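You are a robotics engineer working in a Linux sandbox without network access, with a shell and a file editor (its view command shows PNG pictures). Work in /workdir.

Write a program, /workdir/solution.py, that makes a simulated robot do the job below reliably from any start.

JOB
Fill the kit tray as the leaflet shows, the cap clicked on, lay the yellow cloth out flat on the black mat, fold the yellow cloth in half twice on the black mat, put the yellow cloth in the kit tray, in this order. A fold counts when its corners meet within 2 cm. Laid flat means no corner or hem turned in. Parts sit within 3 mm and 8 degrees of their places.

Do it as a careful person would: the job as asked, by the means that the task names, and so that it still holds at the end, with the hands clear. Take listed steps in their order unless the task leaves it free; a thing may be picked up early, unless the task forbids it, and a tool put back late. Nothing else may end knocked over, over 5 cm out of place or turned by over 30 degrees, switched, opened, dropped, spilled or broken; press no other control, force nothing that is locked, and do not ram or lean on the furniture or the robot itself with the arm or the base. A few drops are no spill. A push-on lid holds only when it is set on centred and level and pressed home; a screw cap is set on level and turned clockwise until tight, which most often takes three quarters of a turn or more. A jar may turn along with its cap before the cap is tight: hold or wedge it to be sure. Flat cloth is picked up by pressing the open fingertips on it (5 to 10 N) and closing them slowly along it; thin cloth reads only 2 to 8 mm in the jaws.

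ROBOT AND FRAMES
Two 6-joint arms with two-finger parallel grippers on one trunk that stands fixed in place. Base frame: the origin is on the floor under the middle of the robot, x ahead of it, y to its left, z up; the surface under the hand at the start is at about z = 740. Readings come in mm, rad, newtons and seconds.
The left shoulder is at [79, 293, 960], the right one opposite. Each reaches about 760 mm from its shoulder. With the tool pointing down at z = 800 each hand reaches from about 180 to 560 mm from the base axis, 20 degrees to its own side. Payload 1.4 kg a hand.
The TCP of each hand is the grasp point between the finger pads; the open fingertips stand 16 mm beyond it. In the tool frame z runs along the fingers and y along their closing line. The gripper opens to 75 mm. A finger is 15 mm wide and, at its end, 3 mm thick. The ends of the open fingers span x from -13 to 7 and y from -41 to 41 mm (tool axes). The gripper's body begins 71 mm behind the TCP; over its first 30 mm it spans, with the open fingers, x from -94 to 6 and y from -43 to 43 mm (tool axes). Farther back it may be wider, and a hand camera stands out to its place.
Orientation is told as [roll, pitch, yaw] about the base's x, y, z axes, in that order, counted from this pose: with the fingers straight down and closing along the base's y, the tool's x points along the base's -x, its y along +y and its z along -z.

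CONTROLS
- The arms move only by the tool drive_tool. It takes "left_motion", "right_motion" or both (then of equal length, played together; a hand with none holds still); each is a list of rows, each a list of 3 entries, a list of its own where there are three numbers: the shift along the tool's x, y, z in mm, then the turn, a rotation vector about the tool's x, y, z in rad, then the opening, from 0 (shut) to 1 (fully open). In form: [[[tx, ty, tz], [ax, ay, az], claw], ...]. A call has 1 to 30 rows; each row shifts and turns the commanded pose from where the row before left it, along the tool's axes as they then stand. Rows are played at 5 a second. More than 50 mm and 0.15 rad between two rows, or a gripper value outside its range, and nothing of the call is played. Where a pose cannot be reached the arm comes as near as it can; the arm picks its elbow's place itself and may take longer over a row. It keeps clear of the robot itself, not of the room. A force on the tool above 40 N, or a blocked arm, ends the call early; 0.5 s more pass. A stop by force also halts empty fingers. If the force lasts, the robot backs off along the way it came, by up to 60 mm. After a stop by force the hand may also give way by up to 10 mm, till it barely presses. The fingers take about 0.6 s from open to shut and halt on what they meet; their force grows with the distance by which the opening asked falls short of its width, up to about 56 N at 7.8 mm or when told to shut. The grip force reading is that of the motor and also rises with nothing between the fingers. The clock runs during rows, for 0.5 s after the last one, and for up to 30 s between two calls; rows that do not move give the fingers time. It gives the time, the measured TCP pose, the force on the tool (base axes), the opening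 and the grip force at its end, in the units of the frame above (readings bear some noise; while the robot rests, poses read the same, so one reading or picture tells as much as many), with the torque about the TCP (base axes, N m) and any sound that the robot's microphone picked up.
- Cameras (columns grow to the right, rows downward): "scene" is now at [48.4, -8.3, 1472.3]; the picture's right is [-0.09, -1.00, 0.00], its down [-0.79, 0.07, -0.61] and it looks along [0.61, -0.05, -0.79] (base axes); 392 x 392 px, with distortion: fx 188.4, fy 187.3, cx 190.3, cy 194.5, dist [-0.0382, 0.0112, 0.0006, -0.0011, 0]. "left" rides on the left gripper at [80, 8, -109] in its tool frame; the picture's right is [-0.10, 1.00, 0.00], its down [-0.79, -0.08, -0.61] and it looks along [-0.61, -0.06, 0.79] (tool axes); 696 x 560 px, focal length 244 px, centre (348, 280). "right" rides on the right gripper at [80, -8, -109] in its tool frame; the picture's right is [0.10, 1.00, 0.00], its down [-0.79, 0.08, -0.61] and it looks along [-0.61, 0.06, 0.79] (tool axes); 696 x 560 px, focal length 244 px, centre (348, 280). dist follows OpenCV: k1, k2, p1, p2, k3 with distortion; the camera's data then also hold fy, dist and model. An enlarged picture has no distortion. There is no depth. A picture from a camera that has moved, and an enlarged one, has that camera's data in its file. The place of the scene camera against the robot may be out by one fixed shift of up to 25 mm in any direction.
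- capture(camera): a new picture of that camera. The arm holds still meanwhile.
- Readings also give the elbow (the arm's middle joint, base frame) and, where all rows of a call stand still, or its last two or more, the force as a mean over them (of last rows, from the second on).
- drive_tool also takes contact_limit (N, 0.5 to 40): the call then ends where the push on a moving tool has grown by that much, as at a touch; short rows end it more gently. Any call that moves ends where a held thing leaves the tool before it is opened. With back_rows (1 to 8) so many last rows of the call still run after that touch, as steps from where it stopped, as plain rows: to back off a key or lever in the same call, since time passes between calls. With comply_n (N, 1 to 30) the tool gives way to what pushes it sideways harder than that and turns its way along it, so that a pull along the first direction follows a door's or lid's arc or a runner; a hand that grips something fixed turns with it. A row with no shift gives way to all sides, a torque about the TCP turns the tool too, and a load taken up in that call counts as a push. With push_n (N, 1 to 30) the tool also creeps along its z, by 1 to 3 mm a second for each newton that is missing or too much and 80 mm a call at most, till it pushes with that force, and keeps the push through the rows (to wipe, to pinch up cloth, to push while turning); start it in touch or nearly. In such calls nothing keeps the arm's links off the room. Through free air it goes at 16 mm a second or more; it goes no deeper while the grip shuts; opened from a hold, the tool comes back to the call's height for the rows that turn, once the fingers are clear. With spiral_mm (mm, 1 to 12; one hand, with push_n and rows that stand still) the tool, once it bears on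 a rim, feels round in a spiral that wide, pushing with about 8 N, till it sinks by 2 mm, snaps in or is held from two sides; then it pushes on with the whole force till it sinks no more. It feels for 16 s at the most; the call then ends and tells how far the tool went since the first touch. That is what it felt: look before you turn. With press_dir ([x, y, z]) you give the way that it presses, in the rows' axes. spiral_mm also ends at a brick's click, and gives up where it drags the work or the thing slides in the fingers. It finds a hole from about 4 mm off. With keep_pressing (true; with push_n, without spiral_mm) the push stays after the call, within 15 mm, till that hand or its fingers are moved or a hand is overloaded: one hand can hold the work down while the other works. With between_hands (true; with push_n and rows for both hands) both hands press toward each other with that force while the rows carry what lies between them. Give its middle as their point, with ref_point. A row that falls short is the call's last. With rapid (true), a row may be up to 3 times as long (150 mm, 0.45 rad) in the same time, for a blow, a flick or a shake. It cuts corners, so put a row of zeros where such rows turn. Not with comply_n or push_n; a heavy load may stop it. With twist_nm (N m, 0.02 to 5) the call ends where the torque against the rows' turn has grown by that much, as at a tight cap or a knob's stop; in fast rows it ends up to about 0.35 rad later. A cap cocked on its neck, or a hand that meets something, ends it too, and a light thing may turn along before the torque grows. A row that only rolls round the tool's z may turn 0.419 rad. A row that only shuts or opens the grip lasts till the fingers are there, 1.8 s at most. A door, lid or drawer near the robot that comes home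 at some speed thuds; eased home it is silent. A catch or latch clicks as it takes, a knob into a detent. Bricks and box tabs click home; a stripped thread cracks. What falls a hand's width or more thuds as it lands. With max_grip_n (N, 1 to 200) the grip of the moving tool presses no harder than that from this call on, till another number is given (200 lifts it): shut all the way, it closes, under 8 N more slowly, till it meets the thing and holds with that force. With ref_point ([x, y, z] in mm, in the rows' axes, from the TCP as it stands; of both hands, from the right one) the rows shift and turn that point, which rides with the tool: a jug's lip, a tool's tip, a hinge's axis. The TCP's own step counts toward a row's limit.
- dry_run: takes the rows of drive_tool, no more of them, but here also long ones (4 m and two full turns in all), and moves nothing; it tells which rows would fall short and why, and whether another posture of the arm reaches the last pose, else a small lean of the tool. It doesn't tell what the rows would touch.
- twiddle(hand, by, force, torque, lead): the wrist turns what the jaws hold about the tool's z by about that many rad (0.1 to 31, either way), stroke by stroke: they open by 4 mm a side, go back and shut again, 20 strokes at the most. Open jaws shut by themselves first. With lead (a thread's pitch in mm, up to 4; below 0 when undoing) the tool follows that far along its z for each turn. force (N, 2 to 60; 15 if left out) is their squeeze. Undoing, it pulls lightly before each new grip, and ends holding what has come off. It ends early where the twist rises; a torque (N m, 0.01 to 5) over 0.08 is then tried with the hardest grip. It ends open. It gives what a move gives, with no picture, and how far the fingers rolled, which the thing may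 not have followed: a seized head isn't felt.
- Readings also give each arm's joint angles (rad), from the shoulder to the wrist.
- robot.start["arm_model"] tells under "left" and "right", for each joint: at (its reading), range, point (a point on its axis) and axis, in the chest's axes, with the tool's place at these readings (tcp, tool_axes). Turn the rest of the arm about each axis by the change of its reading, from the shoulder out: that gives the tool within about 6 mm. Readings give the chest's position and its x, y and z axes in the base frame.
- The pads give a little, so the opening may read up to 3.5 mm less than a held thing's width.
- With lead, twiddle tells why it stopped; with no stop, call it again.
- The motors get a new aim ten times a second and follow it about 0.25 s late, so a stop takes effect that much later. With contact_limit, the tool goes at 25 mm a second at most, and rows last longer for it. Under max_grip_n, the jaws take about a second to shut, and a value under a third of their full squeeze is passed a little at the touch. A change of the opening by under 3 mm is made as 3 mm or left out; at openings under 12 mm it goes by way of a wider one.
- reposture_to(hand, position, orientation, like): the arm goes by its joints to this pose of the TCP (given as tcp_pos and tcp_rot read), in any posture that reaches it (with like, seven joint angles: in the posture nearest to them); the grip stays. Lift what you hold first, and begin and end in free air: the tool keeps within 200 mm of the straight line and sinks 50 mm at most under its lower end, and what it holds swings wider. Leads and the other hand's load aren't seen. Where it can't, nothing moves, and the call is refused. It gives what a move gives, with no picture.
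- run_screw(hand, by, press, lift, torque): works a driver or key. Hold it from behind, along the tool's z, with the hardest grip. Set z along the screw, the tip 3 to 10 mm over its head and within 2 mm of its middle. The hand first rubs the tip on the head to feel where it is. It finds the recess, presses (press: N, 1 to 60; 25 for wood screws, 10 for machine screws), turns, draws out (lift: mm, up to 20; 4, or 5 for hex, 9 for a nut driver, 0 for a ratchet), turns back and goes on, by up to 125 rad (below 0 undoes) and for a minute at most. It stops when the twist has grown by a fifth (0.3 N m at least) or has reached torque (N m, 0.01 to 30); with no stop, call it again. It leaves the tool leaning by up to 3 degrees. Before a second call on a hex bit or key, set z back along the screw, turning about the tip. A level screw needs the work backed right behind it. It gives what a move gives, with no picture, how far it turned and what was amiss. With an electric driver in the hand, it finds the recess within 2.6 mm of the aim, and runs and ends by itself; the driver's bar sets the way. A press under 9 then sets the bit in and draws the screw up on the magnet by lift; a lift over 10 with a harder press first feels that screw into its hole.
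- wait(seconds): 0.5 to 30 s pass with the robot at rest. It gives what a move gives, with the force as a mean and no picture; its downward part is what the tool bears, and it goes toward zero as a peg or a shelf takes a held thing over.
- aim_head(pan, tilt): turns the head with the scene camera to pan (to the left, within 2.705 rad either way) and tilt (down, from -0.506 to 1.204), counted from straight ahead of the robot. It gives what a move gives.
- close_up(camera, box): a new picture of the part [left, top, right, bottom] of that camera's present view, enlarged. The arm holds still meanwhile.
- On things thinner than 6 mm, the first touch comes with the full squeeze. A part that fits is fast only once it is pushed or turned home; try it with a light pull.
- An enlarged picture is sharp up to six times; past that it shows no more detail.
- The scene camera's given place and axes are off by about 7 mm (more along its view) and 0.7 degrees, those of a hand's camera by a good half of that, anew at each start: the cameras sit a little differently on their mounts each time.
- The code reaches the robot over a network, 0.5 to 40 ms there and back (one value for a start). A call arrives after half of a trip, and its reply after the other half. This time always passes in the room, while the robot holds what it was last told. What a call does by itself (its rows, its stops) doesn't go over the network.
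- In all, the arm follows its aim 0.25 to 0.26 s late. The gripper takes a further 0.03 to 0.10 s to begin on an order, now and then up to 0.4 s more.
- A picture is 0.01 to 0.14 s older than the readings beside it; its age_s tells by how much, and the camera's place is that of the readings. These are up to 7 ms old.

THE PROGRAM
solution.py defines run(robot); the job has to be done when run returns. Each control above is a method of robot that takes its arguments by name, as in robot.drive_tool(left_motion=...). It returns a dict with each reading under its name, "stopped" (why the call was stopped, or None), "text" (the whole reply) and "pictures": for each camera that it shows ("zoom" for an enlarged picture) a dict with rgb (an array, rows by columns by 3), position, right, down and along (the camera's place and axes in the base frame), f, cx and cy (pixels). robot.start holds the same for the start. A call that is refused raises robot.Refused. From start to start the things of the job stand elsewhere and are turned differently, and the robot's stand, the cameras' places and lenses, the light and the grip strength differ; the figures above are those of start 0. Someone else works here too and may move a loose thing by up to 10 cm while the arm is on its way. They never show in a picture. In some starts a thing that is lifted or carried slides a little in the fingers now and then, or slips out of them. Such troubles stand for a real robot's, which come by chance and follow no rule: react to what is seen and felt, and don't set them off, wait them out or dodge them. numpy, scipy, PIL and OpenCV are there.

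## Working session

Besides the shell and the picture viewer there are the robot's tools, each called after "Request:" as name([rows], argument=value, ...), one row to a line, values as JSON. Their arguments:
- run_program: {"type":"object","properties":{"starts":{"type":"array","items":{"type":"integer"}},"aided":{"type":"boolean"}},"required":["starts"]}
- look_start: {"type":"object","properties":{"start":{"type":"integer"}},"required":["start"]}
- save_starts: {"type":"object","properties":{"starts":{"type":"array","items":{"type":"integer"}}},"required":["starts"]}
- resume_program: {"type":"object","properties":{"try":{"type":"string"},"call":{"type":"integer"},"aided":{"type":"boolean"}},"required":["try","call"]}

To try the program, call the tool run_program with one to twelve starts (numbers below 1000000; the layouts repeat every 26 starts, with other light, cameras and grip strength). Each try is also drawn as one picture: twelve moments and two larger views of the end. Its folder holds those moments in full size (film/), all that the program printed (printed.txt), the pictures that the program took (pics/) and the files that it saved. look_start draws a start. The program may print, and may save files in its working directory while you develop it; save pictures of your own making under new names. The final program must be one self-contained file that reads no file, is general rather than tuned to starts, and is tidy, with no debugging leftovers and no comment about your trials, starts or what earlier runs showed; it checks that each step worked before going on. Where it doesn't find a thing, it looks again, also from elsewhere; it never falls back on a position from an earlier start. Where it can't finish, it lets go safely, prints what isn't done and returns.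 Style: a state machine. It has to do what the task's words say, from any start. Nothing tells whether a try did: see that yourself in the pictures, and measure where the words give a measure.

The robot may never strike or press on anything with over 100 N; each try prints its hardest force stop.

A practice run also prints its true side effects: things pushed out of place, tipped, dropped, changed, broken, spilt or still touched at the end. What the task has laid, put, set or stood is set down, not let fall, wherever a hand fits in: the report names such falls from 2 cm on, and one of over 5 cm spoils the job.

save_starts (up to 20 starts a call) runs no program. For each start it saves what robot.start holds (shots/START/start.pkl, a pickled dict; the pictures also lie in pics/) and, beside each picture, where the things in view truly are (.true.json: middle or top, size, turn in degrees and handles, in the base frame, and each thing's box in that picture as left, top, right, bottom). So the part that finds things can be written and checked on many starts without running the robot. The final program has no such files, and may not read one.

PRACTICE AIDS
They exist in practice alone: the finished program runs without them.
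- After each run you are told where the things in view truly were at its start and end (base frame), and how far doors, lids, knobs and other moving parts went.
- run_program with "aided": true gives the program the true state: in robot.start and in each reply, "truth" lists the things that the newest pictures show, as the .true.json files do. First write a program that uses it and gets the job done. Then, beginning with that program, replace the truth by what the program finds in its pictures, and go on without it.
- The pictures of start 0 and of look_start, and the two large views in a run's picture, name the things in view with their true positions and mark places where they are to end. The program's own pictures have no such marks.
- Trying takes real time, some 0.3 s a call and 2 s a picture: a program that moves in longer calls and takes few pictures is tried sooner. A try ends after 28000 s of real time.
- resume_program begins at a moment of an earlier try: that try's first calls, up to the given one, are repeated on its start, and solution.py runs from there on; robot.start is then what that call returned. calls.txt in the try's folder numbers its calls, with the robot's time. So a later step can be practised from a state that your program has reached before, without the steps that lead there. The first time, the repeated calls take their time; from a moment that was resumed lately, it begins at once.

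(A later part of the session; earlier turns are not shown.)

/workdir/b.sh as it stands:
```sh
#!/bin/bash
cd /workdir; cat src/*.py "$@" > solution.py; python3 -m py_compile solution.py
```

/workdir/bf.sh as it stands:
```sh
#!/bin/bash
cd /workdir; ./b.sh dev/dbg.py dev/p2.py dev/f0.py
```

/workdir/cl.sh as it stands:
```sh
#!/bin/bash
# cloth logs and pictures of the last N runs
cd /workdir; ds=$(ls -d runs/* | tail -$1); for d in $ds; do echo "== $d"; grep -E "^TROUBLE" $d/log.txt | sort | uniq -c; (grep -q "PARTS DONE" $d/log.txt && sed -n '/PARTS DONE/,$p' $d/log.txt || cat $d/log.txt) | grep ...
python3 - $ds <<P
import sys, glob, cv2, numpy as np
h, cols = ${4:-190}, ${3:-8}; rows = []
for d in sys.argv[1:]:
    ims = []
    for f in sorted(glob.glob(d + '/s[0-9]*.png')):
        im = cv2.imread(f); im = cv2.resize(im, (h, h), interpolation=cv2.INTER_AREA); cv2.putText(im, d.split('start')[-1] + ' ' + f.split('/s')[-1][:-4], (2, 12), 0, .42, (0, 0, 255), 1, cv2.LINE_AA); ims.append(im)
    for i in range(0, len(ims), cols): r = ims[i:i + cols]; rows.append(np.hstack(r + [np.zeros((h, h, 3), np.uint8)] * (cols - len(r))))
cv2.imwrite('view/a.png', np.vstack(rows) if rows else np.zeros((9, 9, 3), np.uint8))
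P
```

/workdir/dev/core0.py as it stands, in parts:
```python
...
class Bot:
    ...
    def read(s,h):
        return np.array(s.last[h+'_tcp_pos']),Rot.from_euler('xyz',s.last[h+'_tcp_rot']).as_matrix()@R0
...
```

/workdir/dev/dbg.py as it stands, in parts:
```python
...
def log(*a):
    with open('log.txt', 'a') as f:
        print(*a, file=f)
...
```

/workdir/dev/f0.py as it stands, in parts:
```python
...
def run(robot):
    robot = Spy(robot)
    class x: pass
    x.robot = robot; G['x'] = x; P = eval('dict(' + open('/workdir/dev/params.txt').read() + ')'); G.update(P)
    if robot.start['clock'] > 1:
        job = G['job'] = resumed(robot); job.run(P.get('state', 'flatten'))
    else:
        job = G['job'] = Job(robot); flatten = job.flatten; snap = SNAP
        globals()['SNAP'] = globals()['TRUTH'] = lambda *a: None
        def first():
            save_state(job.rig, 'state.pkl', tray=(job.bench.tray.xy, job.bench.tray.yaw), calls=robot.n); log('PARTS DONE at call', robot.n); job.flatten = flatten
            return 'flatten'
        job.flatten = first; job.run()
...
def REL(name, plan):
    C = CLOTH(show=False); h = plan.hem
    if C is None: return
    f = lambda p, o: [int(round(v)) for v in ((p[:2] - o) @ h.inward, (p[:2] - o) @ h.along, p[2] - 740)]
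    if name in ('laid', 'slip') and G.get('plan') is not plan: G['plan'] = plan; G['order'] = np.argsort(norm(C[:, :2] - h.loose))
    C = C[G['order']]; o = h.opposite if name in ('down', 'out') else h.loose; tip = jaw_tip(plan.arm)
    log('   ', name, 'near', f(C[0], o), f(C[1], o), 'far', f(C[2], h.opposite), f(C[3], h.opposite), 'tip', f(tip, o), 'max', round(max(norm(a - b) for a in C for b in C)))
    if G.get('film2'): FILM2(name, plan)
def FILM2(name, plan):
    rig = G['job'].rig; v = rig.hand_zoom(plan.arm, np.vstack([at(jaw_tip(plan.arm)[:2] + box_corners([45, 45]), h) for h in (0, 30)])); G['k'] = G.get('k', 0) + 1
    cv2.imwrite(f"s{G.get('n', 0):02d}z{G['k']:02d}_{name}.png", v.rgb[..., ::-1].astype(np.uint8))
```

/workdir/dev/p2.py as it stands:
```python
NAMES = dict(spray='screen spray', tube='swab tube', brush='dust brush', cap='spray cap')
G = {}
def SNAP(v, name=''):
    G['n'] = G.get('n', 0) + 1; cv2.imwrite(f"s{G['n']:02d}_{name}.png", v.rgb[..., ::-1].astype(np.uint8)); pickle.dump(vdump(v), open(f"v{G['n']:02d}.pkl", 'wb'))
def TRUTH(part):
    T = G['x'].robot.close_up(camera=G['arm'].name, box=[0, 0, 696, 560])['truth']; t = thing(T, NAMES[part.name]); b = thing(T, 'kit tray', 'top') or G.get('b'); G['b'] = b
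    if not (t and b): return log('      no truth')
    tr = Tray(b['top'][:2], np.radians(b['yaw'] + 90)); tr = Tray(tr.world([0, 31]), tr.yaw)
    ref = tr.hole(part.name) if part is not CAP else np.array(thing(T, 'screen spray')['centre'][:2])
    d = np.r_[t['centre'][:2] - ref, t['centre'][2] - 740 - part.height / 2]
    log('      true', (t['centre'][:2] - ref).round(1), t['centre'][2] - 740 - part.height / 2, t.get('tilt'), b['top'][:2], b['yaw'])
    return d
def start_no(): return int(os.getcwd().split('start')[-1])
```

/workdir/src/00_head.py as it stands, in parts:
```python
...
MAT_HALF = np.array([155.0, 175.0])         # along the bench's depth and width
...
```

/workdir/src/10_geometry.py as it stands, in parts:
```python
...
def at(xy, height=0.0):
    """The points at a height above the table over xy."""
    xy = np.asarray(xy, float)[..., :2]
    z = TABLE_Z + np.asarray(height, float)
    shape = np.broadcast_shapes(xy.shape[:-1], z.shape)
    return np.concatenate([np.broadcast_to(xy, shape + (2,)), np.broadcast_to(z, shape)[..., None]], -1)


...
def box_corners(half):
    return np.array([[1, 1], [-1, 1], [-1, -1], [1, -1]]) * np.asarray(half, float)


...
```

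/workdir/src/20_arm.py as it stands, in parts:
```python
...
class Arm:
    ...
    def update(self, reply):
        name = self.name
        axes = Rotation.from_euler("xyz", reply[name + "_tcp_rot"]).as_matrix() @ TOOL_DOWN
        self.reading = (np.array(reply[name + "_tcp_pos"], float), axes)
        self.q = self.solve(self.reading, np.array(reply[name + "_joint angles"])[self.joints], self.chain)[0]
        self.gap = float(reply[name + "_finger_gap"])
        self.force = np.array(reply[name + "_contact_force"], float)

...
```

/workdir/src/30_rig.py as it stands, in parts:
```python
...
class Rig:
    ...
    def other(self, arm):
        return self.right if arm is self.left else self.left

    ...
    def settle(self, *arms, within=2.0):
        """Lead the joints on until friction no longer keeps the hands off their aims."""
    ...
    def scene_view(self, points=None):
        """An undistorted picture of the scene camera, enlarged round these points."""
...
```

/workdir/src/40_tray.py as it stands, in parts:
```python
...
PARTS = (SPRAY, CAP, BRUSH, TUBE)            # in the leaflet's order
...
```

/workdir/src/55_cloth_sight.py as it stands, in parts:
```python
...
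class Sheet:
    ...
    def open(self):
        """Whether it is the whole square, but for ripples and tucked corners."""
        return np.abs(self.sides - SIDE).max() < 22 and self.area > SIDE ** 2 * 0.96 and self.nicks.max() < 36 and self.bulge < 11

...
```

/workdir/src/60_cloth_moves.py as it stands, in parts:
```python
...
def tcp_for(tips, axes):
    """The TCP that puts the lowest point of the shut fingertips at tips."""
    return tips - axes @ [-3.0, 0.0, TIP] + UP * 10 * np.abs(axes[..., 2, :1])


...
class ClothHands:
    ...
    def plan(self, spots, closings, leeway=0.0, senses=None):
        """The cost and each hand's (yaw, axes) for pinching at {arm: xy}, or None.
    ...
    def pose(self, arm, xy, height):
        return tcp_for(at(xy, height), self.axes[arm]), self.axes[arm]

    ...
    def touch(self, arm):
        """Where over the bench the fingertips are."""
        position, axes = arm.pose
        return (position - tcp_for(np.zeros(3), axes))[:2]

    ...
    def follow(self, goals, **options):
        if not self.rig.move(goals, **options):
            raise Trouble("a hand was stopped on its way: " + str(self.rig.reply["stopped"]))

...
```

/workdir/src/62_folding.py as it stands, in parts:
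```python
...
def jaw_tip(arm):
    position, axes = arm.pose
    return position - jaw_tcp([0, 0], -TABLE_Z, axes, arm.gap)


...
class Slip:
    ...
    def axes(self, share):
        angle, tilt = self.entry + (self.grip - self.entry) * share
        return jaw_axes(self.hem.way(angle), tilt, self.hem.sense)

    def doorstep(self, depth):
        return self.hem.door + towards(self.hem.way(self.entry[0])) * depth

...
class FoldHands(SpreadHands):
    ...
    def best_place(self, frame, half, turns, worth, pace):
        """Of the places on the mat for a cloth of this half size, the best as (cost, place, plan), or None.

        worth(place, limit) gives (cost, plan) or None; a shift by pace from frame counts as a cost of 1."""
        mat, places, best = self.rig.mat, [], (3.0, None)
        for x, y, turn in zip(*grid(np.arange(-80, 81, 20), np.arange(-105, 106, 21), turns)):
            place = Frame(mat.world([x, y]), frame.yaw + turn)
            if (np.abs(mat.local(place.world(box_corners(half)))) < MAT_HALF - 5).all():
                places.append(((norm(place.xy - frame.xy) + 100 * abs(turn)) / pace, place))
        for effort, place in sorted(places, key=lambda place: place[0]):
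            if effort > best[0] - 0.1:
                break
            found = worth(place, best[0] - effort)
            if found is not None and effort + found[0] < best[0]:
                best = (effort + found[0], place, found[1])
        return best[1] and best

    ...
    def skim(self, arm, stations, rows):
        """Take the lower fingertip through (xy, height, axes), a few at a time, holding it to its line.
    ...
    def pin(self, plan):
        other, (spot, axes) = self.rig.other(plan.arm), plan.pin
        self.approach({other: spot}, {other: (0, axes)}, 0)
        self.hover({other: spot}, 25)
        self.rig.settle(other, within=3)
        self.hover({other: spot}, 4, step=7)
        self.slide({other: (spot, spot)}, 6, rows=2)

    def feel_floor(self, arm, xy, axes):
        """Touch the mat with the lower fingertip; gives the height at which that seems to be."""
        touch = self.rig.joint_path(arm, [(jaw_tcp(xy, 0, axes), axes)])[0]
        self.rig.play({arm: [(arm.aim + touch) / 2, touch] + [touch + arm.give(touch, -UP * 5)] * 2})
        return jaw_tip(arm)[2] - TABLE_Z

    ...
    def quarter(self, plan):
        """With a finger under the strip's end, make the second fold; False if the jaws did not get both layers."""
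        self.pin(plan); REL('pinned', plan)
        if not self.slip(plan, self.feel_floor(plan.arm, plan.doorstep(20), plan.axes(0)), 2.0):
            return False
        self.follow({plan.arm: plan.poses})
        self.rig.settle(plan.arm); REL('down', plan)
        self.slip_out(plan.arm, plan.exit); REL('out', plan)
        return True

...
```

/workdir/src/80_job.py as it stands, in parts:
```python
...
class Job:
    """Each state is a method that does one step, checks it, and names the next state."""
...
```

```bash
cd /workdir && echo "max=2, film2=1" > dev/params.txt; ./bf.sh; timeout 550 python3 off/fold_map.py 0 1 3 8 13 17 20 23 25 2>&1 | sed 's/np.float64//g'
```

```text
0 lanes 72 [20. 20.] 0.0 (1, 330) 0.53 turn 0.2 right c 0.0 pad [ 8. 82.] 0.2 pack None shove ((0.29), array([ 0., 84.]), -0.5) t 8 12 0
1 lanes 80 [0. 0.] 0.0 (-1, 330) 0.46 turn 0.0 left c 0.05 pad [  0. -20.] 0.0 pack 0.62 shove ((0.49), array([  0., -21.]), 0.25) t 7 7 8
3 lanes 29 [0. 0.] 0.79 (-1, 280) 0.53 turn 0.0 right c 0.0 pad [-42. 105.] 0.79 pack None shove ((0.41), array([-40.,  63.]), -1.0) t 2 5 1
8 lanes 36 [-20.  38.] 0.0 (-1, 330) 0.8 turn 0.0 right c 0.0 pad [ 0. 83.] -0.0 pack None shove ((0.18), array([ 0., 84.]), -0.5) t 4 8 0
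13 lanes 59 [0. 0.] 0.79 (-1, 280) 0.56 turn 0.0 right c 0.0 pad [-42. 105.] 0.79 pack None shove ((0.52), array([-40.,  63.]), -1.0) t 5 9 1
17 lanes 50 [  0. -38.] 0.0 (-1, 330) 0.68 turn 0.0 left c 0.14 pad [  60. -104.] 0.0 pack None shove ((0.23), array([ 60., -84.]), 0.5) t 5 6 0
20 lanes 76 [0. 0.] 0.0 (1, 330) 0.42 turn -1.0 right c 0.0 pad [-13.  52.] 0.57 pack None shove ((0.82), array([-20.,  42.]), 2.5) t 7 10 7
23 lanes 45 [-20.  38.] 0.0 (1, 330) 0.62 turn 0.0 right c 0.02 pad [-20. 104.] -0.0 pack None shove ((0.31), array([-20.,  84.]), -0.5) t 4 11 0
25 lanes 3 [ 60. -38.] 0.79 (-1, 330) 2.03 turn -0.4 right c 0.0 pad [-57.  66.] 0.39 pack None shove None t 1 4 8
```

Request:
resume_program(try="151_start43", call=420, aided=true)

```text
start 43: the program ran to its end; ended at 680 s after 66 calls; force stops 0; side effects: none; picture: runs/164_start43/film.png
truly, at the start (base frame, mm): screen spray middle [667.0, 348.0, 784.0], turned -114.0 degrees; dust brush middle [595.0, 169.0, 776.0], turned -62.0 degrees; swab tube middle [460.0, -7.0, 773.0], turned -99.0 degrees; spray cap middle [569.0, 326.0, 753.0], turned -84.0 degrees; yellow cloth middle [308.0, 519.0, 759.0], its own corners [[339.0, 643.0, 743.0], [314.0, 533.0, 741.0], [382.0, 456.0, 741.0], [211.0, 513.0, 741.0]], 31% lying open; black mat top [372.0, 215.0, 740.0], turned -90.0 degrees; kit tray top [495.0, 504.0, 744.0], turned -90.0 degrees; keyboard unit middle [522.0, -447.0, 745.0], turned -88.0 degrees; terminal case middle [585.0, -295.0, 766.0], turned -90.0 degrees; display unit middle [612.0, -447.0, 744.0], turned -92.0 degrees; cell cradle middle [535.0, -570.0, 744.0], turned -90.0 degrees; face plate middle [585.0, -120.0, 755.0], turned -90.0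 degrees; panel rest middle [585.0, -120.0, 746.0], turned -90.0 degrees; kit tray middle [495.0, 535.0, 755.0], turned -90.0 degrees; thumb nut middle [505.0, -5.0, 745.0], turned -90.0 degrees
truly, at the end (base frame, mm): screen spray middle [549.0, 626.0, 787.0], turned -49.0 degrees; dust brush middle [489.0, 626.0, 780.0], turned -34.0 degrees; swab tube middle [434.0, 625.0, 777.0], turned 15.0 degrees; spray cap middle [549.0, 626.0, 823.0], turned -51.0 degrees; yellow cloth middle [444.0, 109.0, 746.0], its own corners [[486.0, 30.0, 743.0], [501.0, 55.0, 742.0], [500.0, 56.0, 741.0], [503.0, 43.0, 743.0]], 27% lying open; black mat top [372.0, 215.0, 740.0], turned -90.0 degrees; kit tray top [493.0, 504.0, 744.0], turned -89.0 degrees; kit tray middle [493.0, 535.0, 755.0], turned -89.0 degrees
```

```bash
cd /workdir && ./cl.sh 1 . 4 420
```

```text
== runs/164_start43
STATE flatten 570.9 0
  truth [[129,93,1],[128,-162,1],[-127,-158,1],[-129,92,1]] top 8.0 open 0.99 pairs [250,255,255,258,359,361]
#1 call 6 area 65155 sides [255. 247. 251. 257.] diag [356. 358.] nicks [2.9 1.4 0.7 3.5] bulge 4.2
STATE halve 573.1 5
   halve [123.  83.] [ 1. -0.] left turn 0.0
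   gaps 2.2 2.2
   lean [('left',(0.66),(-0.05)),('right',(0.64),(-0.25))]
    laid near [-7,-3,1] [-9,-3,3] far [-4,5,1] [-3,5,2] tip [18,-114,3] max 256
    swivel near [-6,-1,1] [-8,-1,3] far [-4,5,1] [-3,5,2] tip [36,-109,5] max 255
STATE quarter 629.3 12
    pinned near [-6,-2,1] [-9,-2,3] far [-4,5,1] [-4,5,2] tip [35,-109,4] max 255
   slip gap 2.9 left cost 0.12 [0.7 0.9] [0.8 0.9] floor -0.1
    slip near [-4,-4,9] [-6,-6,14] far [-4,5,1] [-4,5,2] tip [25,-35,5] max 253
    down near [0,7,18] [0,2,22] far [-8,4,1] [-7,5,3] tip [-27,-32,12] max 23
    out near [5,8,3] [18,-9,3] far [-8,5,1] [-7,6,2] tip [-1,-38,57] max 30
STATE pack 672.9 13
  truth [[114,-185,3],[129,-160,2],[128,-159,1],[131,-172,3]] top 24.0 open 0.27 pairs [2,12,13,21,29,30]
#2 call 62 area 17042 sides [132. 120. 128. 132.] diag [180. 182.] nicks [1.4 0.9 8.2 9.3] bulge 4.6
STATE flatten 678.9 13
  truth [[114,-185,3],[129,-160,2],[128,-159,1],[131,-172,3]] top 24.0 open 0.27 pairs [2,12,13,21,29,30]
#3 call 66 area 17142 sides [133. 119. 128. 134.] diag [180. 183.] nicks [ 1.6  0.8  6.2 11.7] bulge 5.0
```

View /workdir/view/a.png

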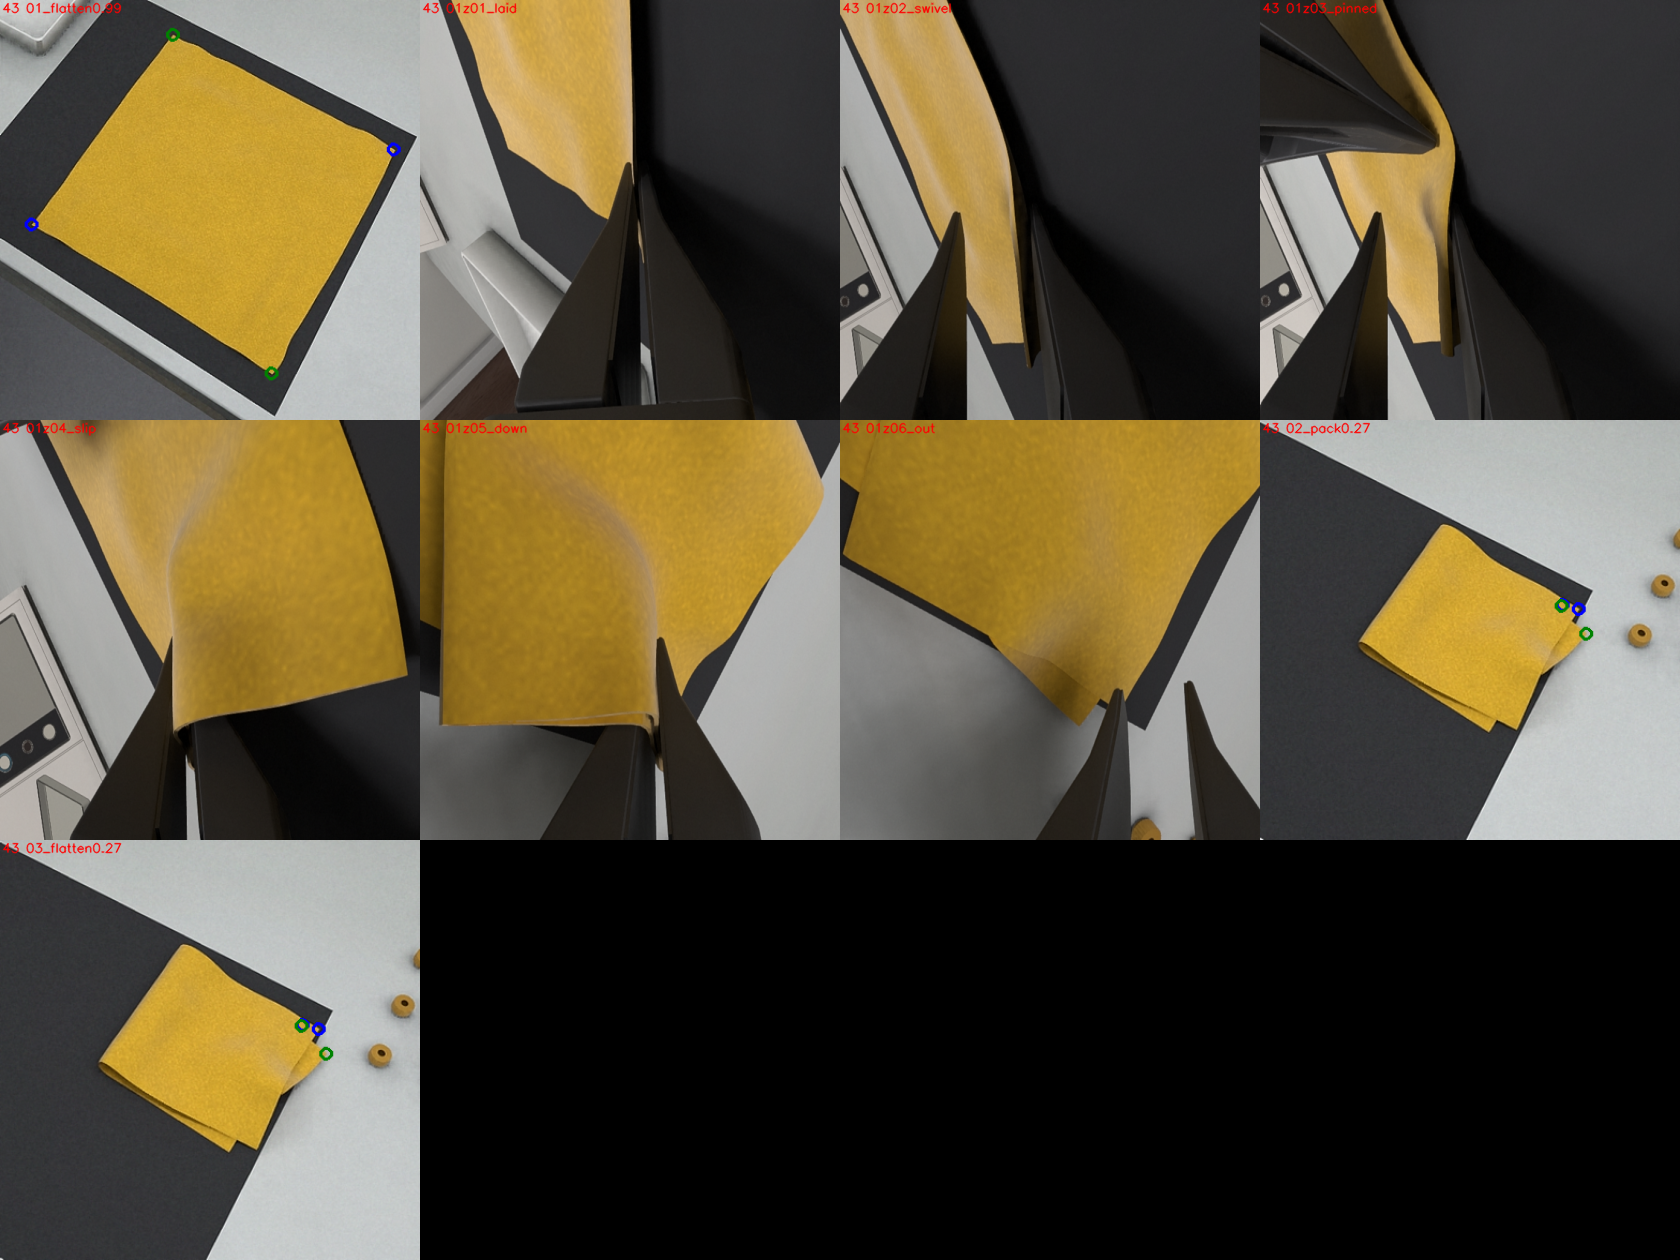

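```bash
cd /workdir && cat dev/dbg.py; grep -n "def save_state" -A22 dev/p2.py; cat b.sh; tail -22 runs/164_start43/calls.txt | cut -c1-150
```

```text
import pickle, time, os
np.set_printoptions(linewidth=200, suppress=True, precision=2)
_LOG = []
def log(*a):
    with open('log.txt', 'a') as f:
        print(*a, file=f)
def save_state(rig, name, **extra):
    pickle.dump(dict(arms=[{k: v for k, v in a.__dict__.items() if k != 'lens'} for a in rig.arms], mat=(rig.mat.xy, rig.mat.yaw), scene=rig.scene, scene_error=rig.scene_error, **extra), open(name, 'wb'))
def load_state(robot, name):
    d = pickle.load(open(name, 'rb')); rig = Rig.__new__(Rig); rig.robot = robot; rig.arms = []
    for a in d['arms']:
        arm = Arm.__new__(Arm); arm.__dict__.update(a); arm.measure_links(); arm.load = np.empty((0, 4)); arm.lens = View(pickle.load(open('/workdir/shots/%d/start.pkl' % int(name.split('start')[-1].split('/')[0]), 'rb'))['pictures'][arm.name]); arm.friction = a.get('friction', np.array([3.0, 11.0, 7.0, 5.0, 6.0, 4.0]) / 1000); arm.update(robot.start); arm.rest_here(); arm.claw = 0 if arm.gap < 12 else arm.gap / 75; rig.arms.append(arm)
    rig.left, rig.right = rig.arms; rig.mat = Frame(*d['mat']); rig.scene = d['scene']; rig.scene_error = d['scene_error']; rig.reply = robot.start; rig.snaps = 0; rig.obstacles = {}; rig.variety, rig.chance = 0.0, np.random.default_rng(0)
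    return rig, d
def vdump(v):
    d = dict(v.__dict__); d['rgb'] = v.rgb.astype(np.uint8); d.pop('gray'); d = {k: x for k, x in d.items() if k in ('rgb','f','centre','position','axes','hidden','hand','q')}
    return d
def vload(d):
    v = View.__new__(View); v.__dict__.update(d); v.rgb = v.rgb.astype(np.float32); v.gray = v.rgb.mean(2); return v
def truth_frame(rig, truth):
    m = [t for t in truth if t['name'] == 'black mat'][0]
    F = Frame(m['top'][:2], np.radians(m['yaw'] + 90))
    return lambda p: np.concatenate([rig.mat.world(F.local(np.array(p, float))), np.array(p, float)[..., 2:]], -1)
def thing(truth, name, key='centre'):
    return next((t for t in truth if t['name'] == name and key in t), None)
class Spy:
    """logs every call with whatever its reply says beyond the readings"""
    def __init__(s, robot): s._r = robot; s.start = robot.start; s.Refused = robot.Refused; s.n = 0; s.truth = None
    def __getattr__(s, name):
        fn = getattr(s._r, name)
        def call(**kw):
            rep = fn(**kw); s.n += 1
            keys = ('clock', 'left_', 'right_', 'chest', 'head pan', 'truth')
            txt = ' | '.join(l for l in rep.get('text', '').split('\n') if l.strip() and not l.startswith(keys))
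            a = {k: (len(v) if k.endswith('motion') else v) for k, v in kw.items() if k != 'press_dir'}
            with open('spy.txt', 'a') as f:
                print(s.n, rep.get('clock'), name, a, rep.get('stopped') or '', ' | '.join(t for t in txt.split(' | ') if 'joints allow' not in t)[:600] if name not in ('capture', 'close_up') else '', [rep.get(h + k) for h in HANDS if h + '_motion' in kw for k in ('_tcp_pos', '_finger_gap', '_contact_force')], file=f)
            return rep
        return call
def guard(fn):
    def run(robot):
        import traceback
        try: fn(robot)
        except Exception: log('CRASH', traceback.format_exc()[-700:])
    return run
#!/bin/bash
cd /workdir; cat src/*.py "$@" > solution.py; python3 -m py_compile solution.py
465 650.7 s drive_tool
466 652.4 s drive_tool
467 653.9 s drive_tool
468 660.5 s drive_tool
469 661.8 s drive_tool
470 668.4 s drive_tool
471 669.1 s drive_tool
472 669.1 s capture
473 669.1 s close_up
474 670.0 s drive_tool
475 671.4 s drive_tool
476 672.9 s drive_tool
477 672.9 s capture
478 672.9 s close_up
479 678.9 s drive_tool
480 678.9 s close_up
481 678.9 s close_up
482 679.0 s capture
483 679.7 s drive_tool
484 679.7 s close_up
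485 679.7 s close_up
486 679.8 s capture
```

```bash
cd /workdir && cat >> dev/f0.py <<'E'
def MARK(name, **things):
    class P(pickle.Pickler):
        def persistent_id(s, o):
            if isinstance(o, Spy): return 'robot'
            if isinstance(o, type) and globals().get(o.__name__) is o and o.__module__ == Job.__module__: return o.__name__
            if isinstance(o, Part): return 'part%d' % PARTS.index(o)
    job = G['job']; d = job.__dict__.pop('flatten', None)
    P(open(f'mark_{name}.pkl', 'wb')).dump((job, things, {k: G[k] for k in ('W0', 'order', 'n', 'plan') if k in G})); log('MARK', name, 'call +', G['x'].robot.n)
    if d: job.flatten = d
def UNMARK(robot, path):
    class U(pickle.Unpickler):
        def persistent_load(s, k): return robot if k == 'robot' else PARTS[int(k[4:])] if k.startswith('part') else globals()[k]
    job, things, g = U(open(path, 'rb')).load(); G.update(g); G['job'] = job
    return job, things
E
python3 - <<'E'
def sub(f, a, b, n=1):
    s = open(f).read(); assert s.count(a) >= 1, (f, a); open(f, 'w').write(s.replace(a, b, n))
f = '/workdir/dev/f0.py'
sub(f, "    if robot.start['clock'] > 1:\n", "    if robot.start['clock'] > 1 and P.get('mark'):\n        import glob\n        job, things = UNMARK(robot, sorted(glob.glob(f\"/workdir/runs/*_start{start_no()}/mark_{P['mark']}.pkl\"))[-1]); go(job, **things)\n    elif robot.start['clock'] > 1:\n")
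f = '/workdir/src/62_folding.py'
sub(f, "        self.follow({plan.arm: plan.poses})\n        self.rig.settle(plan.arm); REL('down', plan)", "        MARK('slip', plan=plan); self.follow({plan.arm: plan.poses})\n        self.rig.settle(plan.arm); REL('down', plan)")
sub(f, "self.pin(plan); REL('pinned', plan)", "self.pin(plan); REL('pinned', plan); MARK('pinned', plan=plan)")
sub(f, "< MAT_HALF - 5).all():", "< MAT_HALF - 16).all():")
E
cat dev/p2.py | head -30; echo "max=1" > dev/params.txt; ./bf.sh
```

```text
NAMES = dict(spray='screen spray', tube='swab tube', brush='dust brush', cap='spray cap')
G = {}
def SNAP(v, name=''):
    G['n'] = G.get('n', 0) + 1; cv2.imwrite(f"s{G['n']:02d}_{name}.png", v.rgb[..., ::-1].astype(np.uint8)); pickle.dump(vdump(v), open(f"v{G['n']:02d}.pkl", 'wb'))
def TRUTH(part):
    T = G['x'].robot.close_up(camera=G['arm'].name, box=[0, 0, 696, 560])['truth']; t = thing(T, NAMES[part.name]); b = thing(T, 'kit tray', 'top') or G.get('b'); G['b'] = b
    if not (t and b): return log('      no truth')
    tr = Tray(b['top'][:2], np.radians(b['yaw'] + 90)); tr = Tray(tr.world([0, 31]), tr.yaw)
    ref = tr.hole(part.name) if part is not CAP else np.array(thing(T, 'screen spray')['centre'][:2])
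    d = np.r_[t['centre'][:2] - ref, t['centre'][2] - 740 - part.height / 2]
    log('      true', (t['centre'][:2] - ref).round(1), t['centre'][2] - 740 - part.height / 2, t.get('tilt'), b['top'][:2], b['yaw'])
    return d
def start_no(): return int(os.getcwd().split('start')[-1])
```

Request:
resume_program(try="151_start43", call=420, aided=true)

```text
start 43: the program ran to its end; ended at 656 s after 53 calls; force stops 0; side effects: none; picture: runs/165_start43/film.png
truly, at the start (base frame, mm): screen spray middle [667.0, 348.0, 784.0], turned -114.0 degrees; dust brush middle [595.0, 169.0, 776.0], turned -62.0 degrees; swab tube middle [460.0, -7.0, 773.0], turned -99.0 degrees; spray cap middle [569.0, 326.0, 753.0], turned -84.0 degrees; yellow cloth middle [308.0, 519.0, 759.0], its own corners [[339.0, 643.0, 743.0], [314.0, 533.0, 741.0], [382.0, 456.0, 741.0], [211.0, 513.0, 741.0]], 31% lying open; black mat top [372.0, 215.0, 740.0], turned -90.0 degrees; kit tray top [495.0, 504.0, 744.0], turned -90.0 degrees; keyboard unit middle [522.0, -447.0, 745.0], turned -88.0 degrees; terminal case middle [585.0, -295.0, 766.0], turned -90.0 degrees; display unit middle [612.0, -447.0, 744.0], turned -92.0 degrees; cell cradle middle [535.0, -570.0, 744.0], turned -90.0 degrees; face plate middle [585.0, -120.0, 755.0], turned -90.0 degrees; panel rest middle [585.0, -120.0, 746.0], turned -90.0 degrees; kit tray middle [495.0, 535.0, 755.0], turned -90.0 degrees; thumb nut middle [505.0, -5.0, 745.0], turned -90.0 degrees
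truly, at the end (base frame, mm): screen spray middle [549.0, 627.0, 787.0], turned -49.0 degrees; dust brush middle [489.0, 627.0, 780.0], turned -34.0 degrees; swab tube middle [434.0, 625.0, 777.0], turned 15.0 degrees; spray cap middle [549.0, 627.0, 823.0], turned -51.0 degrees; yellow cloth middle [404.0, 185.0, 746.0], its own corners [[449.0, 309.0, 741.0], [462.0, 69.0, 742.0], [463.0, 71.0, 741.0], [432.0, 301.0, 741.0]], 44% lying open; black mat top [372.0, 215.0, 740.0], turned -90.0 degrees; kit tray top [494.0, 504.0, 744.0], turned -89.0 degrees; kit tray middle [493.0, 535.0, 755.0], turned -89.0 degrees
```

Request:
resume_program(try="135_start52", call=412, aided=true)

```text
start 52: the program ran to its end; ended at 738 s after 112 calls; force stops 0; side effects: none; picture: runs/166_start52/film.png
truly, at the start (base frame, mm): screen spray middle [591.0, -108.0, 784.0], turned 45.0 degrees; dust brush middle [651.0, -20.0, 776.0], turned -88.0 degrees; swab tube middle [415.0, -90.0, 773.0], turned 63.0 degrees; spray cap middle [590.0, -185.0, 753.0], turned 167.0 degrees; yellow cloth middle [351.0, 150.0, 757.0], its own corners [[366.0, 262.0, 742.0], [384.0, 178.0, 741.0], [425.0, 74.0, 741.0], [253.0, 154.0, 741.0]], 32% lying open; black mat top [422.0, -135.0, 740.0], turned -90.0 degrees; kit tray top [545.0, 154.0, 744.0], turned -90.0 degrees; kit tray middle [545.0, 185.0, 755.0], turned -90.0 degrees; thumb nut middle [555.0, -355.0, 745.0], turned -90.0 degrees; thumb nut middle [607.0, -355.0, 745.0], turned -90.0 degrees; face plate middle [635.0, -470.0, 755.0], turned -90.0 degrees; panel rest middle [635.0, -470.0, 746.0], turned -90.0 degrees; thumb nut middle [659.0, -355.0, 745.0], turned -90.0 degrees
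truly, at the end (base frame, mm): screen spray middle [599.0, 276.0, 787.0], turned 156.0 degrees; dust brush middle [539.0, 276.0, 780.0], turned -62.0 degrees; swab tube middle [484.0, 275.0, 777.0], turned 141.0 degrees; spray cap middle [599.0, 276.0, 823.0], turned -118.0 degrees; yellow cloth middle [546.0, 159.0, 753.0], its own corners [[607.0, 97.0, 756.0], [601.0, 97.0, 760.0], [589.0, 98.0, 745.0], [609.0, 105.0, 750.0]], 24% lying open; black mat top [422.0, -135.0, 740.0], turned -90.0 degrees; kit tray top [543.0, 154.0, 744.0], turned -90.0 degrees
```

Request:
resume_program(try="152_start53", call=444, aided=true)

```text
start 53: the program ran to its end; ended at 985 s after 236 calls; force stops 0; side effects: none; picture: runs/167_start53/film.png
truly, at the start (base frame, mm): screen spray middle [452.0, 51.0, 784.0], turned -21.0 degrees; dust brush middle [631.0, -18.0, 776.0], turned -145.0 degrees; swab tube middle [613.0, 40.0, 773.0], turned 82.0 degrees; spray cap middle [372.0, 131.0, 753.0], turned -147.0 degrees; yellow cloth middle [282.0, 377.0, 756.0], its own corners [[271.0, 496.0, 742.0], [249.0, 396.0, 741.0], [366.0, 311.0, 741.0], [185.0, 366.0, 738.0]], 33% lying open; black mat top [372.0, 65.0, 740.0], turned -90.0 degrees; kit tray top [495.0, 354.0, 744.0], turned -90.0 degrees; kit tray middle [495.0, 385.0, 755.0], turned -90.0 degrees; thumb nut middle [505.0, -155.0, 745.0], turned -90.0 degrees; face plate middle [585.0, -270.0, 755.0], turned -90.0 degrees; panel rest middle [585.0, -270.0, 746.0], turned -90.0 degrees; terminal case middle [585.0, -445.0, 766.0], turned -90.0 degrees; thumb nut middle [557.0, -155.0, 745.0], turned -90.0 degrees; keyboard unit middle [522.0, -597.0, 745.0], turned -88.0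 degrees; thumb nut middle [609.0, -155.0, 745.0], turned -90.0 degrees; display unit middle [612.0, -597.0, 744.0], turned -92.0 degrees
truly, at the end (base frame, mm): screen spray middle [544.0, 476.0, 787.0], turned 76.0 degrees; dust brush middle [486.0, 474.0, 780.0], turned -107.0 degrees; swab tube middle [431.0, 472.0, 777.0], turned 131.0 degrees; spray cap middle [544.0, 476.0, 823.0], turned -146.0 degrees; yellow cloth middle [301.0, -23.0, 744.0], its own corners [[334.0, -100.0, 746.0], [318.0, -107.0, 746.0], [318.0, -103.0, 744.0], [315.0, -104.0, 743.0]], 28% lying open; black mat top [372.0, 65.0, 740.0], turned -90.0 degrees; kit tray top [493.0, 352.0, 744.0], turned -88.0 degrees; kit tray middle [492.0, 383.0, 755.0], turned -88.0 degrees
```

```bash
cd /workdir && ./cl.sh 3 . 8 200
```

```text
== runs/165_start43
      1 TROUBLE the second fold did not take both layers
STATE flatten 570.9 0
  truth [[129,93,1],[128,-162,1],[-127,-158,1],[-129,92,1]] top 8.0 open 0.99 pairs [250,255,255,258,359,361]
#1 call 6 area 65159 sides [255. 247. 251. 257.] diag [356. 358.] nicks [2.6 1.3 0.7 3.6] bulge 3.7
STATE halve 573.1 5
   halve [ 77. 114.] [0.98 0.2 ] left turn 0.2
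   gaps 2.2 2.2
   lean [('left',(0.46),(0.05)),('right',(0.64),(-0.25))]
    laid near [-9,-3,3] [-8,-6,1] far [-5,6,1] [-2,7,2] tip [18,-116,3] max 257
    swivel near [-6,0,3] [-7,-3,1] far [-5,6,1] [-2,6,2] tip [35,-110,4] max 255
STATE quarter 615.6 9
    pinned near [-6,-4,3] [-4,-9,1] far [-4,5,1] [-2,5,2] tip [35,-110,4] max 254
MARK pinned call + 31
   slip gap 0.0 left cost 0.02 [0.7 0.9] [0.7 0.9] floor -0.5
    slip near [63,16,11] [61,-5,1] far [3,-36,1] [5,-37,2] tip [26,-39,3] max 199
TROUBLE the second fold did not take both layers
STATE survey 654.9 10
STATE flatten 655.6 10
  truth [[77,94,1],[90,-146,2],[91,-144,1],[60,86,1]] top 27.0 open 0.44 pairs [2,19,232,234,238,240]
#2 call 53 area 27124 sides [127. 181. 139. 257.] diag [287. 210.] nicks [23.9  4.7  6.1  8. ] bulge 24.3
== runs/166_start52
STATE flatten 540.5 0
  truth [[133,-121,1],[-122,-116,1],[-119,132,1],[134,136,2]] top 9.0 open 0.99 pairs [248,253,255,257,357,359]
#1 call 6 area 65545 sides [255. 250. 253. 256.] diag [358. 359.] nicks [0.3 3.1 2.4 1.6] bulge 4.7
STATE halve 542.9 10
   halve [  63. -125.] [1.   0.04] right turn 0.0
   gaps 2.2 2.3
   lean [('left',(0.66),(-0.1)),('right',(0.46),(0.15))]
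    laid near [-2,-1,1] [-6,1,3] far [-1,5,1] [1,7,3] tip [18,-115,4] max 257
    swivel near [-1,1,1] [-4,4,2] far [-1,4,1] [1,6,3] tip [35,-111,4] max 255
STATE quarter 595.5 17
    pinned near [0,5,1] [-4,9,2] far [0,5,1] [2,6,3] tip [35,-111,4] max 256
MARK pinned call + 32
   slip gap 2.4 right cost 0.0 [0.7 0.9] [0.8 0.9] floor 0.7
    slip near [4,10,3] [2,11,5] far [0,4,1] [2,6,3] tip [24,-35,8] max 250
MARK slip call + 43
    down near [-4,15,8] [6,3,8] far [0,4,1] [2,6,3] tip [-28,-32,12] max 16
    out near [-4,15,6] [6,8,4] far [0,4,1] [2,5,3] tip [-4,-40,52] max 13
STATE pack 636.9 17
  truth [[71,131,4],[78,121,6],[67,125,1],[68,127,3]] top 24.0 open 0.27 pairs [3,5,8,12,12,13]
#2 call 54 area 17653 sides [140. 122. 131. 128.] diag [187. 182.] nicks [7.3 0.3 3.5 0.4] bulge 2.8
   shove None ((0.24),([20.,63.]),-0.5,['right'])
STATE pack 659.7 18
  truth [[102,98,4],[104,86,6],[94,98,1],[97,99,3]] top 16.0 open 0.28 pairs [4,5,9,12,15,16]
#3 call 68 area 17815 sides [143. 125. 129. 128.] diag [186. 186.] nicks [7.4 5.  2.9 0.5] bulge 3.5
   slip gap 4.7 right cost 0.07 [0.7 0.9] [0.7 0.9] floor -0.1
    slip near [12,-5,18] [18,-4,13] far [-131,-13,26] [-122,-1,10] tip [32,-21,10] max 21
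   over [[127,278,183],[118,279,192],[127,286,172],[126,284,176]] top 211.0 open 0.13 pairs [5,9,13,14,19,23]
   down [[180,232,24],[171,232,33],[177,239,12],[179,238,17]] top 52.0 open 0.23 pairs [5,9,13,14,19,23]
STATE inspect 729.4 19
  truth [[185,232,16],[179,232,20],[167,233,5],[187,240,10]] top 28.0 open 0.24 pairs [7,10,15,19,21,22]
#4 call 112 area 15416 sides [134. 132. 114. 109.] diag [167. 177.] nicks [7.1 8.2 1.5 1.7] bulge 5.8
   bed [[72.0,56.0],[-60.0,80.0],[-56.0,-52.0],[57.0,-52.0]]
== runs/167_start53
      1 TROUBLE the left hand cannot reach [472.  33. 764.]
STATE flatten 584.6 0
  truth [[-130,127,2],[126,130,1],[129,-125,1],[-126,-128,1]] top 8.0 open 1.0 pairs [255,255,255,256,361,361]
#1 call 6 area 66233 sides [255. 254. 255. 254.] diag [358. 362.] nicks [1.8 1.5 1.5 2.4] bulge 1.7
STATE halve 586.8 8
   halve [125. 133.] [ 0.98 -0.18] left turn -0.2
   gaps 2.3 2.3
   lean [('left',(0.46),(0.15)),('right',(0.66),(-0.1))]
    laid near [-6,-5,1] [-4,-6,3] far [-3,4,1] [-2,4,3] tip [17,-116,3] max 254
    swivel near [-6,-5,1] [-4,-6,3] far [-3,4,1] [-1,4,3] tip [33,-111,6] max 255
STATE quarter 640.3 13
    pinned near [-6,-5,1] [-4,-6,3] far [-3,4,1] [-2,4,3] tip [33,-110,6] max 254
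MARK pinned call + 27
   slip gap 2.9 left cost 0.22 [0.7 0.9] [0.7 0.7] floor 1.2
    slip near [-7,-7,7] [-3,-9,16] far [-3,4,2] [-2,4,4] tip [23,-35,8] max 255
MARK slip call + 37
    down near [0,4,13] [-2,-8,13] far [-6,5,3] [-5,5,5] tip [-27,-33,11] max 17
    out near [-1,8,5] [6,-6,3] far [-4,3,1] [-3,4,3] tip [-3,-42,53] max 16
STATE pack 679.2 13
  truth [[87,-114,5],[72,-118,3],[84,-111,3],[83,-110,1]] top 25.0 open 0.27 pairs [2,5,7,14,14,16]
#2 call 49 area 17414 sides [135. 123. 131. 130.] diag [181. 186.] nicks [0.4 3.7 0.1 6.9] bulge 4.5
   shove None ((0.66),([ 20.,-42.]),0.75,['left'])
STATE pack 712.5 21
  truth [[107,-59,5],[99,-76,4],[101,-68,3],[100,-67,1]] top 21.0 open 0.28 pairs [2,8,10,11,11,19]
#3 call 65 area 17366 sides [131. 126. 134. 129.] diag [183. 184.] nicks [ 0.9  0.7  4.6 11. ] bulge 2.5
   slip gap 4.2 left cost 0.21 [0.7 0.9] [0.8 0.9] floor 0.1
    slip near [25,-20,17] [24,-21,17] far [-109,-23,19] [-115,-34,31] tip [33,-23,8] max 22
TROUBLE the left hand cannot reach [472.  33. 764.]
STATE survey 757.9 22
STATE pack 758.6 22
  truth [[121,-39,6],[128,-52,3],[117,-45,2],[122,-51,1]] top 23.0 open 0.26 pairs [6,8,8,13,13,15]
#4 call 94 area 16033 sides [133. 123. 114. 123.] diag [187. 161.] nicks [ 4.   0.2 12.8  0.4] bulge 23.6
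   slip gap 2.0 left cost 0.36 [0.7 0.9] [0.8 0.9] floor -1.1
    slip near [62,-1,3] [68,-6,2] far [-42,-6,1] [-39,0,3] tip [33,-23,7] max 13
STATE pack 805.8 23
  truth [[90,-104,6],[85,-116,3],[81,-107,2],[80,-111,1]] top 22.0 open 0.26 pairs [4,7,10,10,13,13]
#5 call 127 area 17181 sides [131. 128. 144. 117.] diag [181. 187.] nicks [ 1.   4.8  8.6 13.8] bulge 4.6
   shove None ((0.51),([ 20.,-63.]),0.25,['left'])
STATE pack 832.8 29
  truth [[103,-86,6],[99,-100,3],[93,-95,2],[93,-99,1]] top 21.0 open 0.27 pairs [4,6,8,14,15,17]
#6 call 141 area 17194 sides [128. 126. 141. 124.] diag [180. 187.] nicks [ 0.9  3.7  8.6 11. ] bulge 2.5
   slip gap 3.1 left cost 0.35 [0.7 0.9] [0.7 0.9] floor 0.7
    slip near [43,15,8] [60,23,4] far [-82,25,7] [-77,24,3] tip [32,-22,10] max 24
STATE pack 889.9 29
  truth [[74,-133,6],[63,-148,6],[61,-143,4],[58,-146,3]] top 22.0 open 0.27 pairs [4,6,6,17,19,21]
#7 call 176 area 17599 sides [126. 129. 143. 127.] diag [180. 190.] nicks [ 1.7  3.7  5.1 10.9] bulge 2.7
   shove None ((0.6),([-40.,-84.]),0.25,['left'])
STATE pack 919.4 36
  truth [[45,-115,6],[38,-132,6],[35,-129,4],[33,-132,3]] top 22.0 open 0.28 pairs [4,5,6,17,18,21]
#8 call 193 area 17517 sides [125. 127. 142. 129.] diag [180. 190.] nicks [ 0.3  3.1  5.1 10.8] bulge 3.0
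   slip gap 0.0 left cost 0.35 [0.7 0.9] [0.7 0.9] floor 0.9
    slip near [91,16,6] [108,15,4] far [-33,20,6] [-30,16,3] tip [32,-21,10] max 21
STATE pack 978.0 36
  truth [[-38,-165,6],[-54,-172,6],[-54,-168,4],[-57,-169,3]] top 22.0 open 0.28 pairs [3,4,5,16,17,20]
#9 call 232 area 17485 sides [130. 141. 126. 127.] diag [190. 180.] nicks [ 2.8  4.5 10.4  0.3] bulge 1.7
STATE flatten 983.8 36
  truth [[-38,-165,6],[-54,-172,6],[-54,-168,4],[-57,-169,3]] top 22.0 open 0.28 pairs [3,4,5,16,17,20]
#10 call 236 area 17600 sides [128. 130. 141. 126.] diag [180. 191.] nicks [ 0.3  3.   4.3 10.5] bulge 1.7
```

View /workdir/view/a.png

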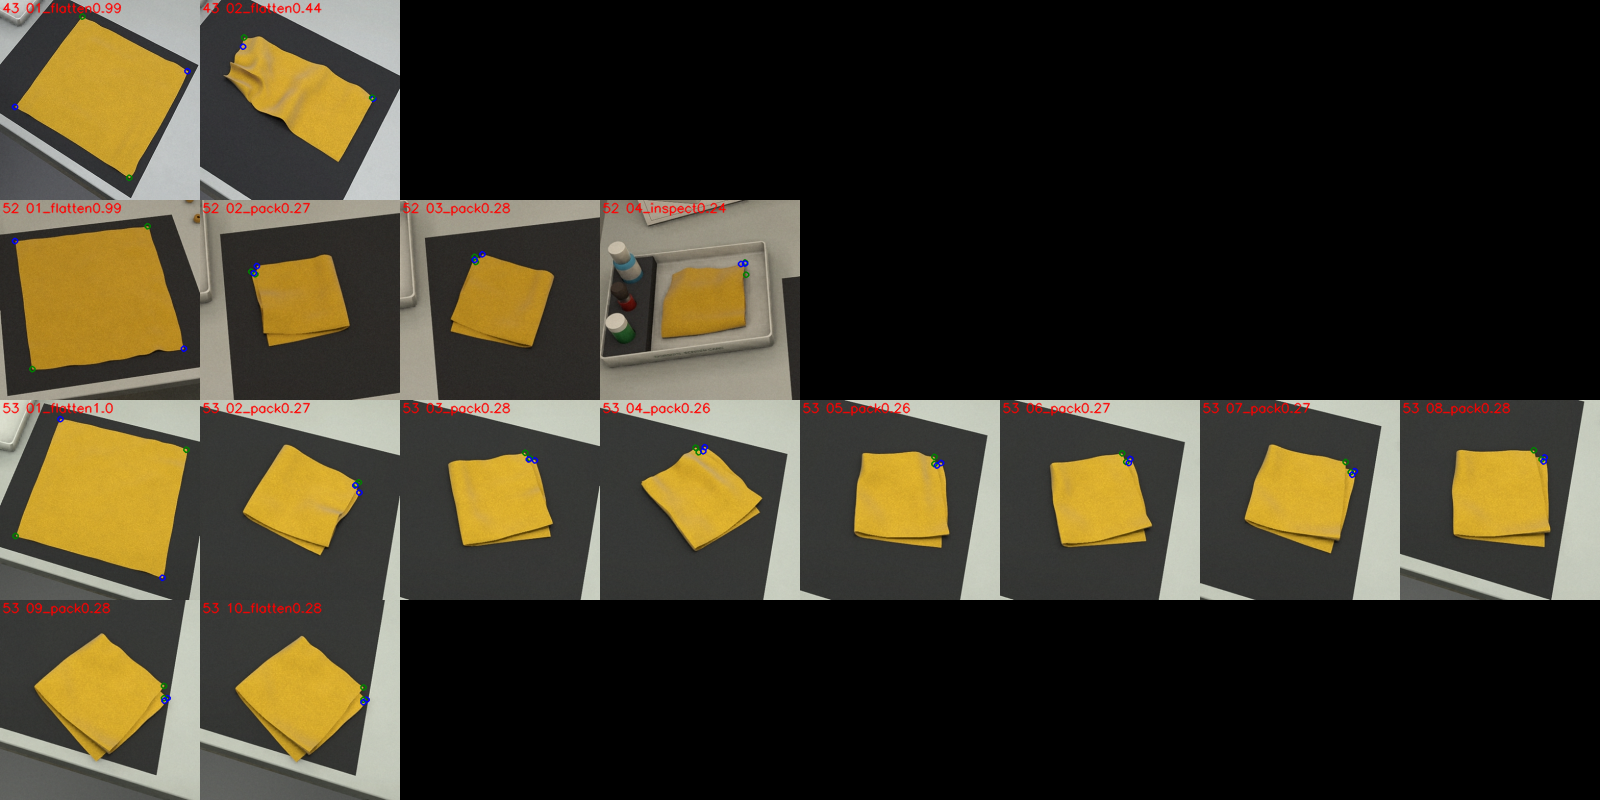

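```bash
cd /workdir && cat > dev/g1.py <<'E'
def BOTH(name, plan):
    REL(name, plan); FILM2(name, plan); rig = G['job'].rig
    v = rig.scene_view(np.vstack([at(jaw_tip(plan.arm)[:2] + box_corners([75, 75]), h) for h in (0, 40)])); G['k'] += 1
    cv2.imwrite(f"s{G.get('n', 0):02d}z{G['k']:02d}_{name}.png", v.rgb[..., ::-1].astype(np.uint8))
def go(job, plan):
    self = job.cloth; rig, arm, hem = job.rig, plan.arm, plan.hem; G['plan'] = plan
    log('pin', (plan.pin[0] - hem.folded) @ hem.inward, (plan.pin[0] - hem.folded) @ hem.along, rig.other(arm).force, self.touch(rig.other(arm)) - plan.pin[0], (rig.other(arm).pose[0] - tcp_for(np.zeros(3), rig.other(arm).pose[1]))[2])
    BOTH('start', plan)
    floor = self.feel_floor(plan.arm, plan.doorstep(20), plan.axes(0)); BOTH('floor', plan)
    inside = jaw_tip(arm)[:2]
    drift = hem.inward * ((plan.spot - inside) @ hem.inward)
    st = [(inside + (plan.spot - inside - drift) * share + drift * min(3 * share, 1), floor + 3.5, plan.axes(min(3 * share, 1))) for share in np.linspace(0, 1, 13)[1:]]
    for i in range(0, 12, 3): self.skim(arm, st[i:i + 3], 3); BOTH('slide', plan)
E
echo "mark='pinned'" > dev/params.txt; ./b.sh dev/dbg.py dev/p2.py dev/f0.py dev/g1.py
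```

```text
(no output)
```

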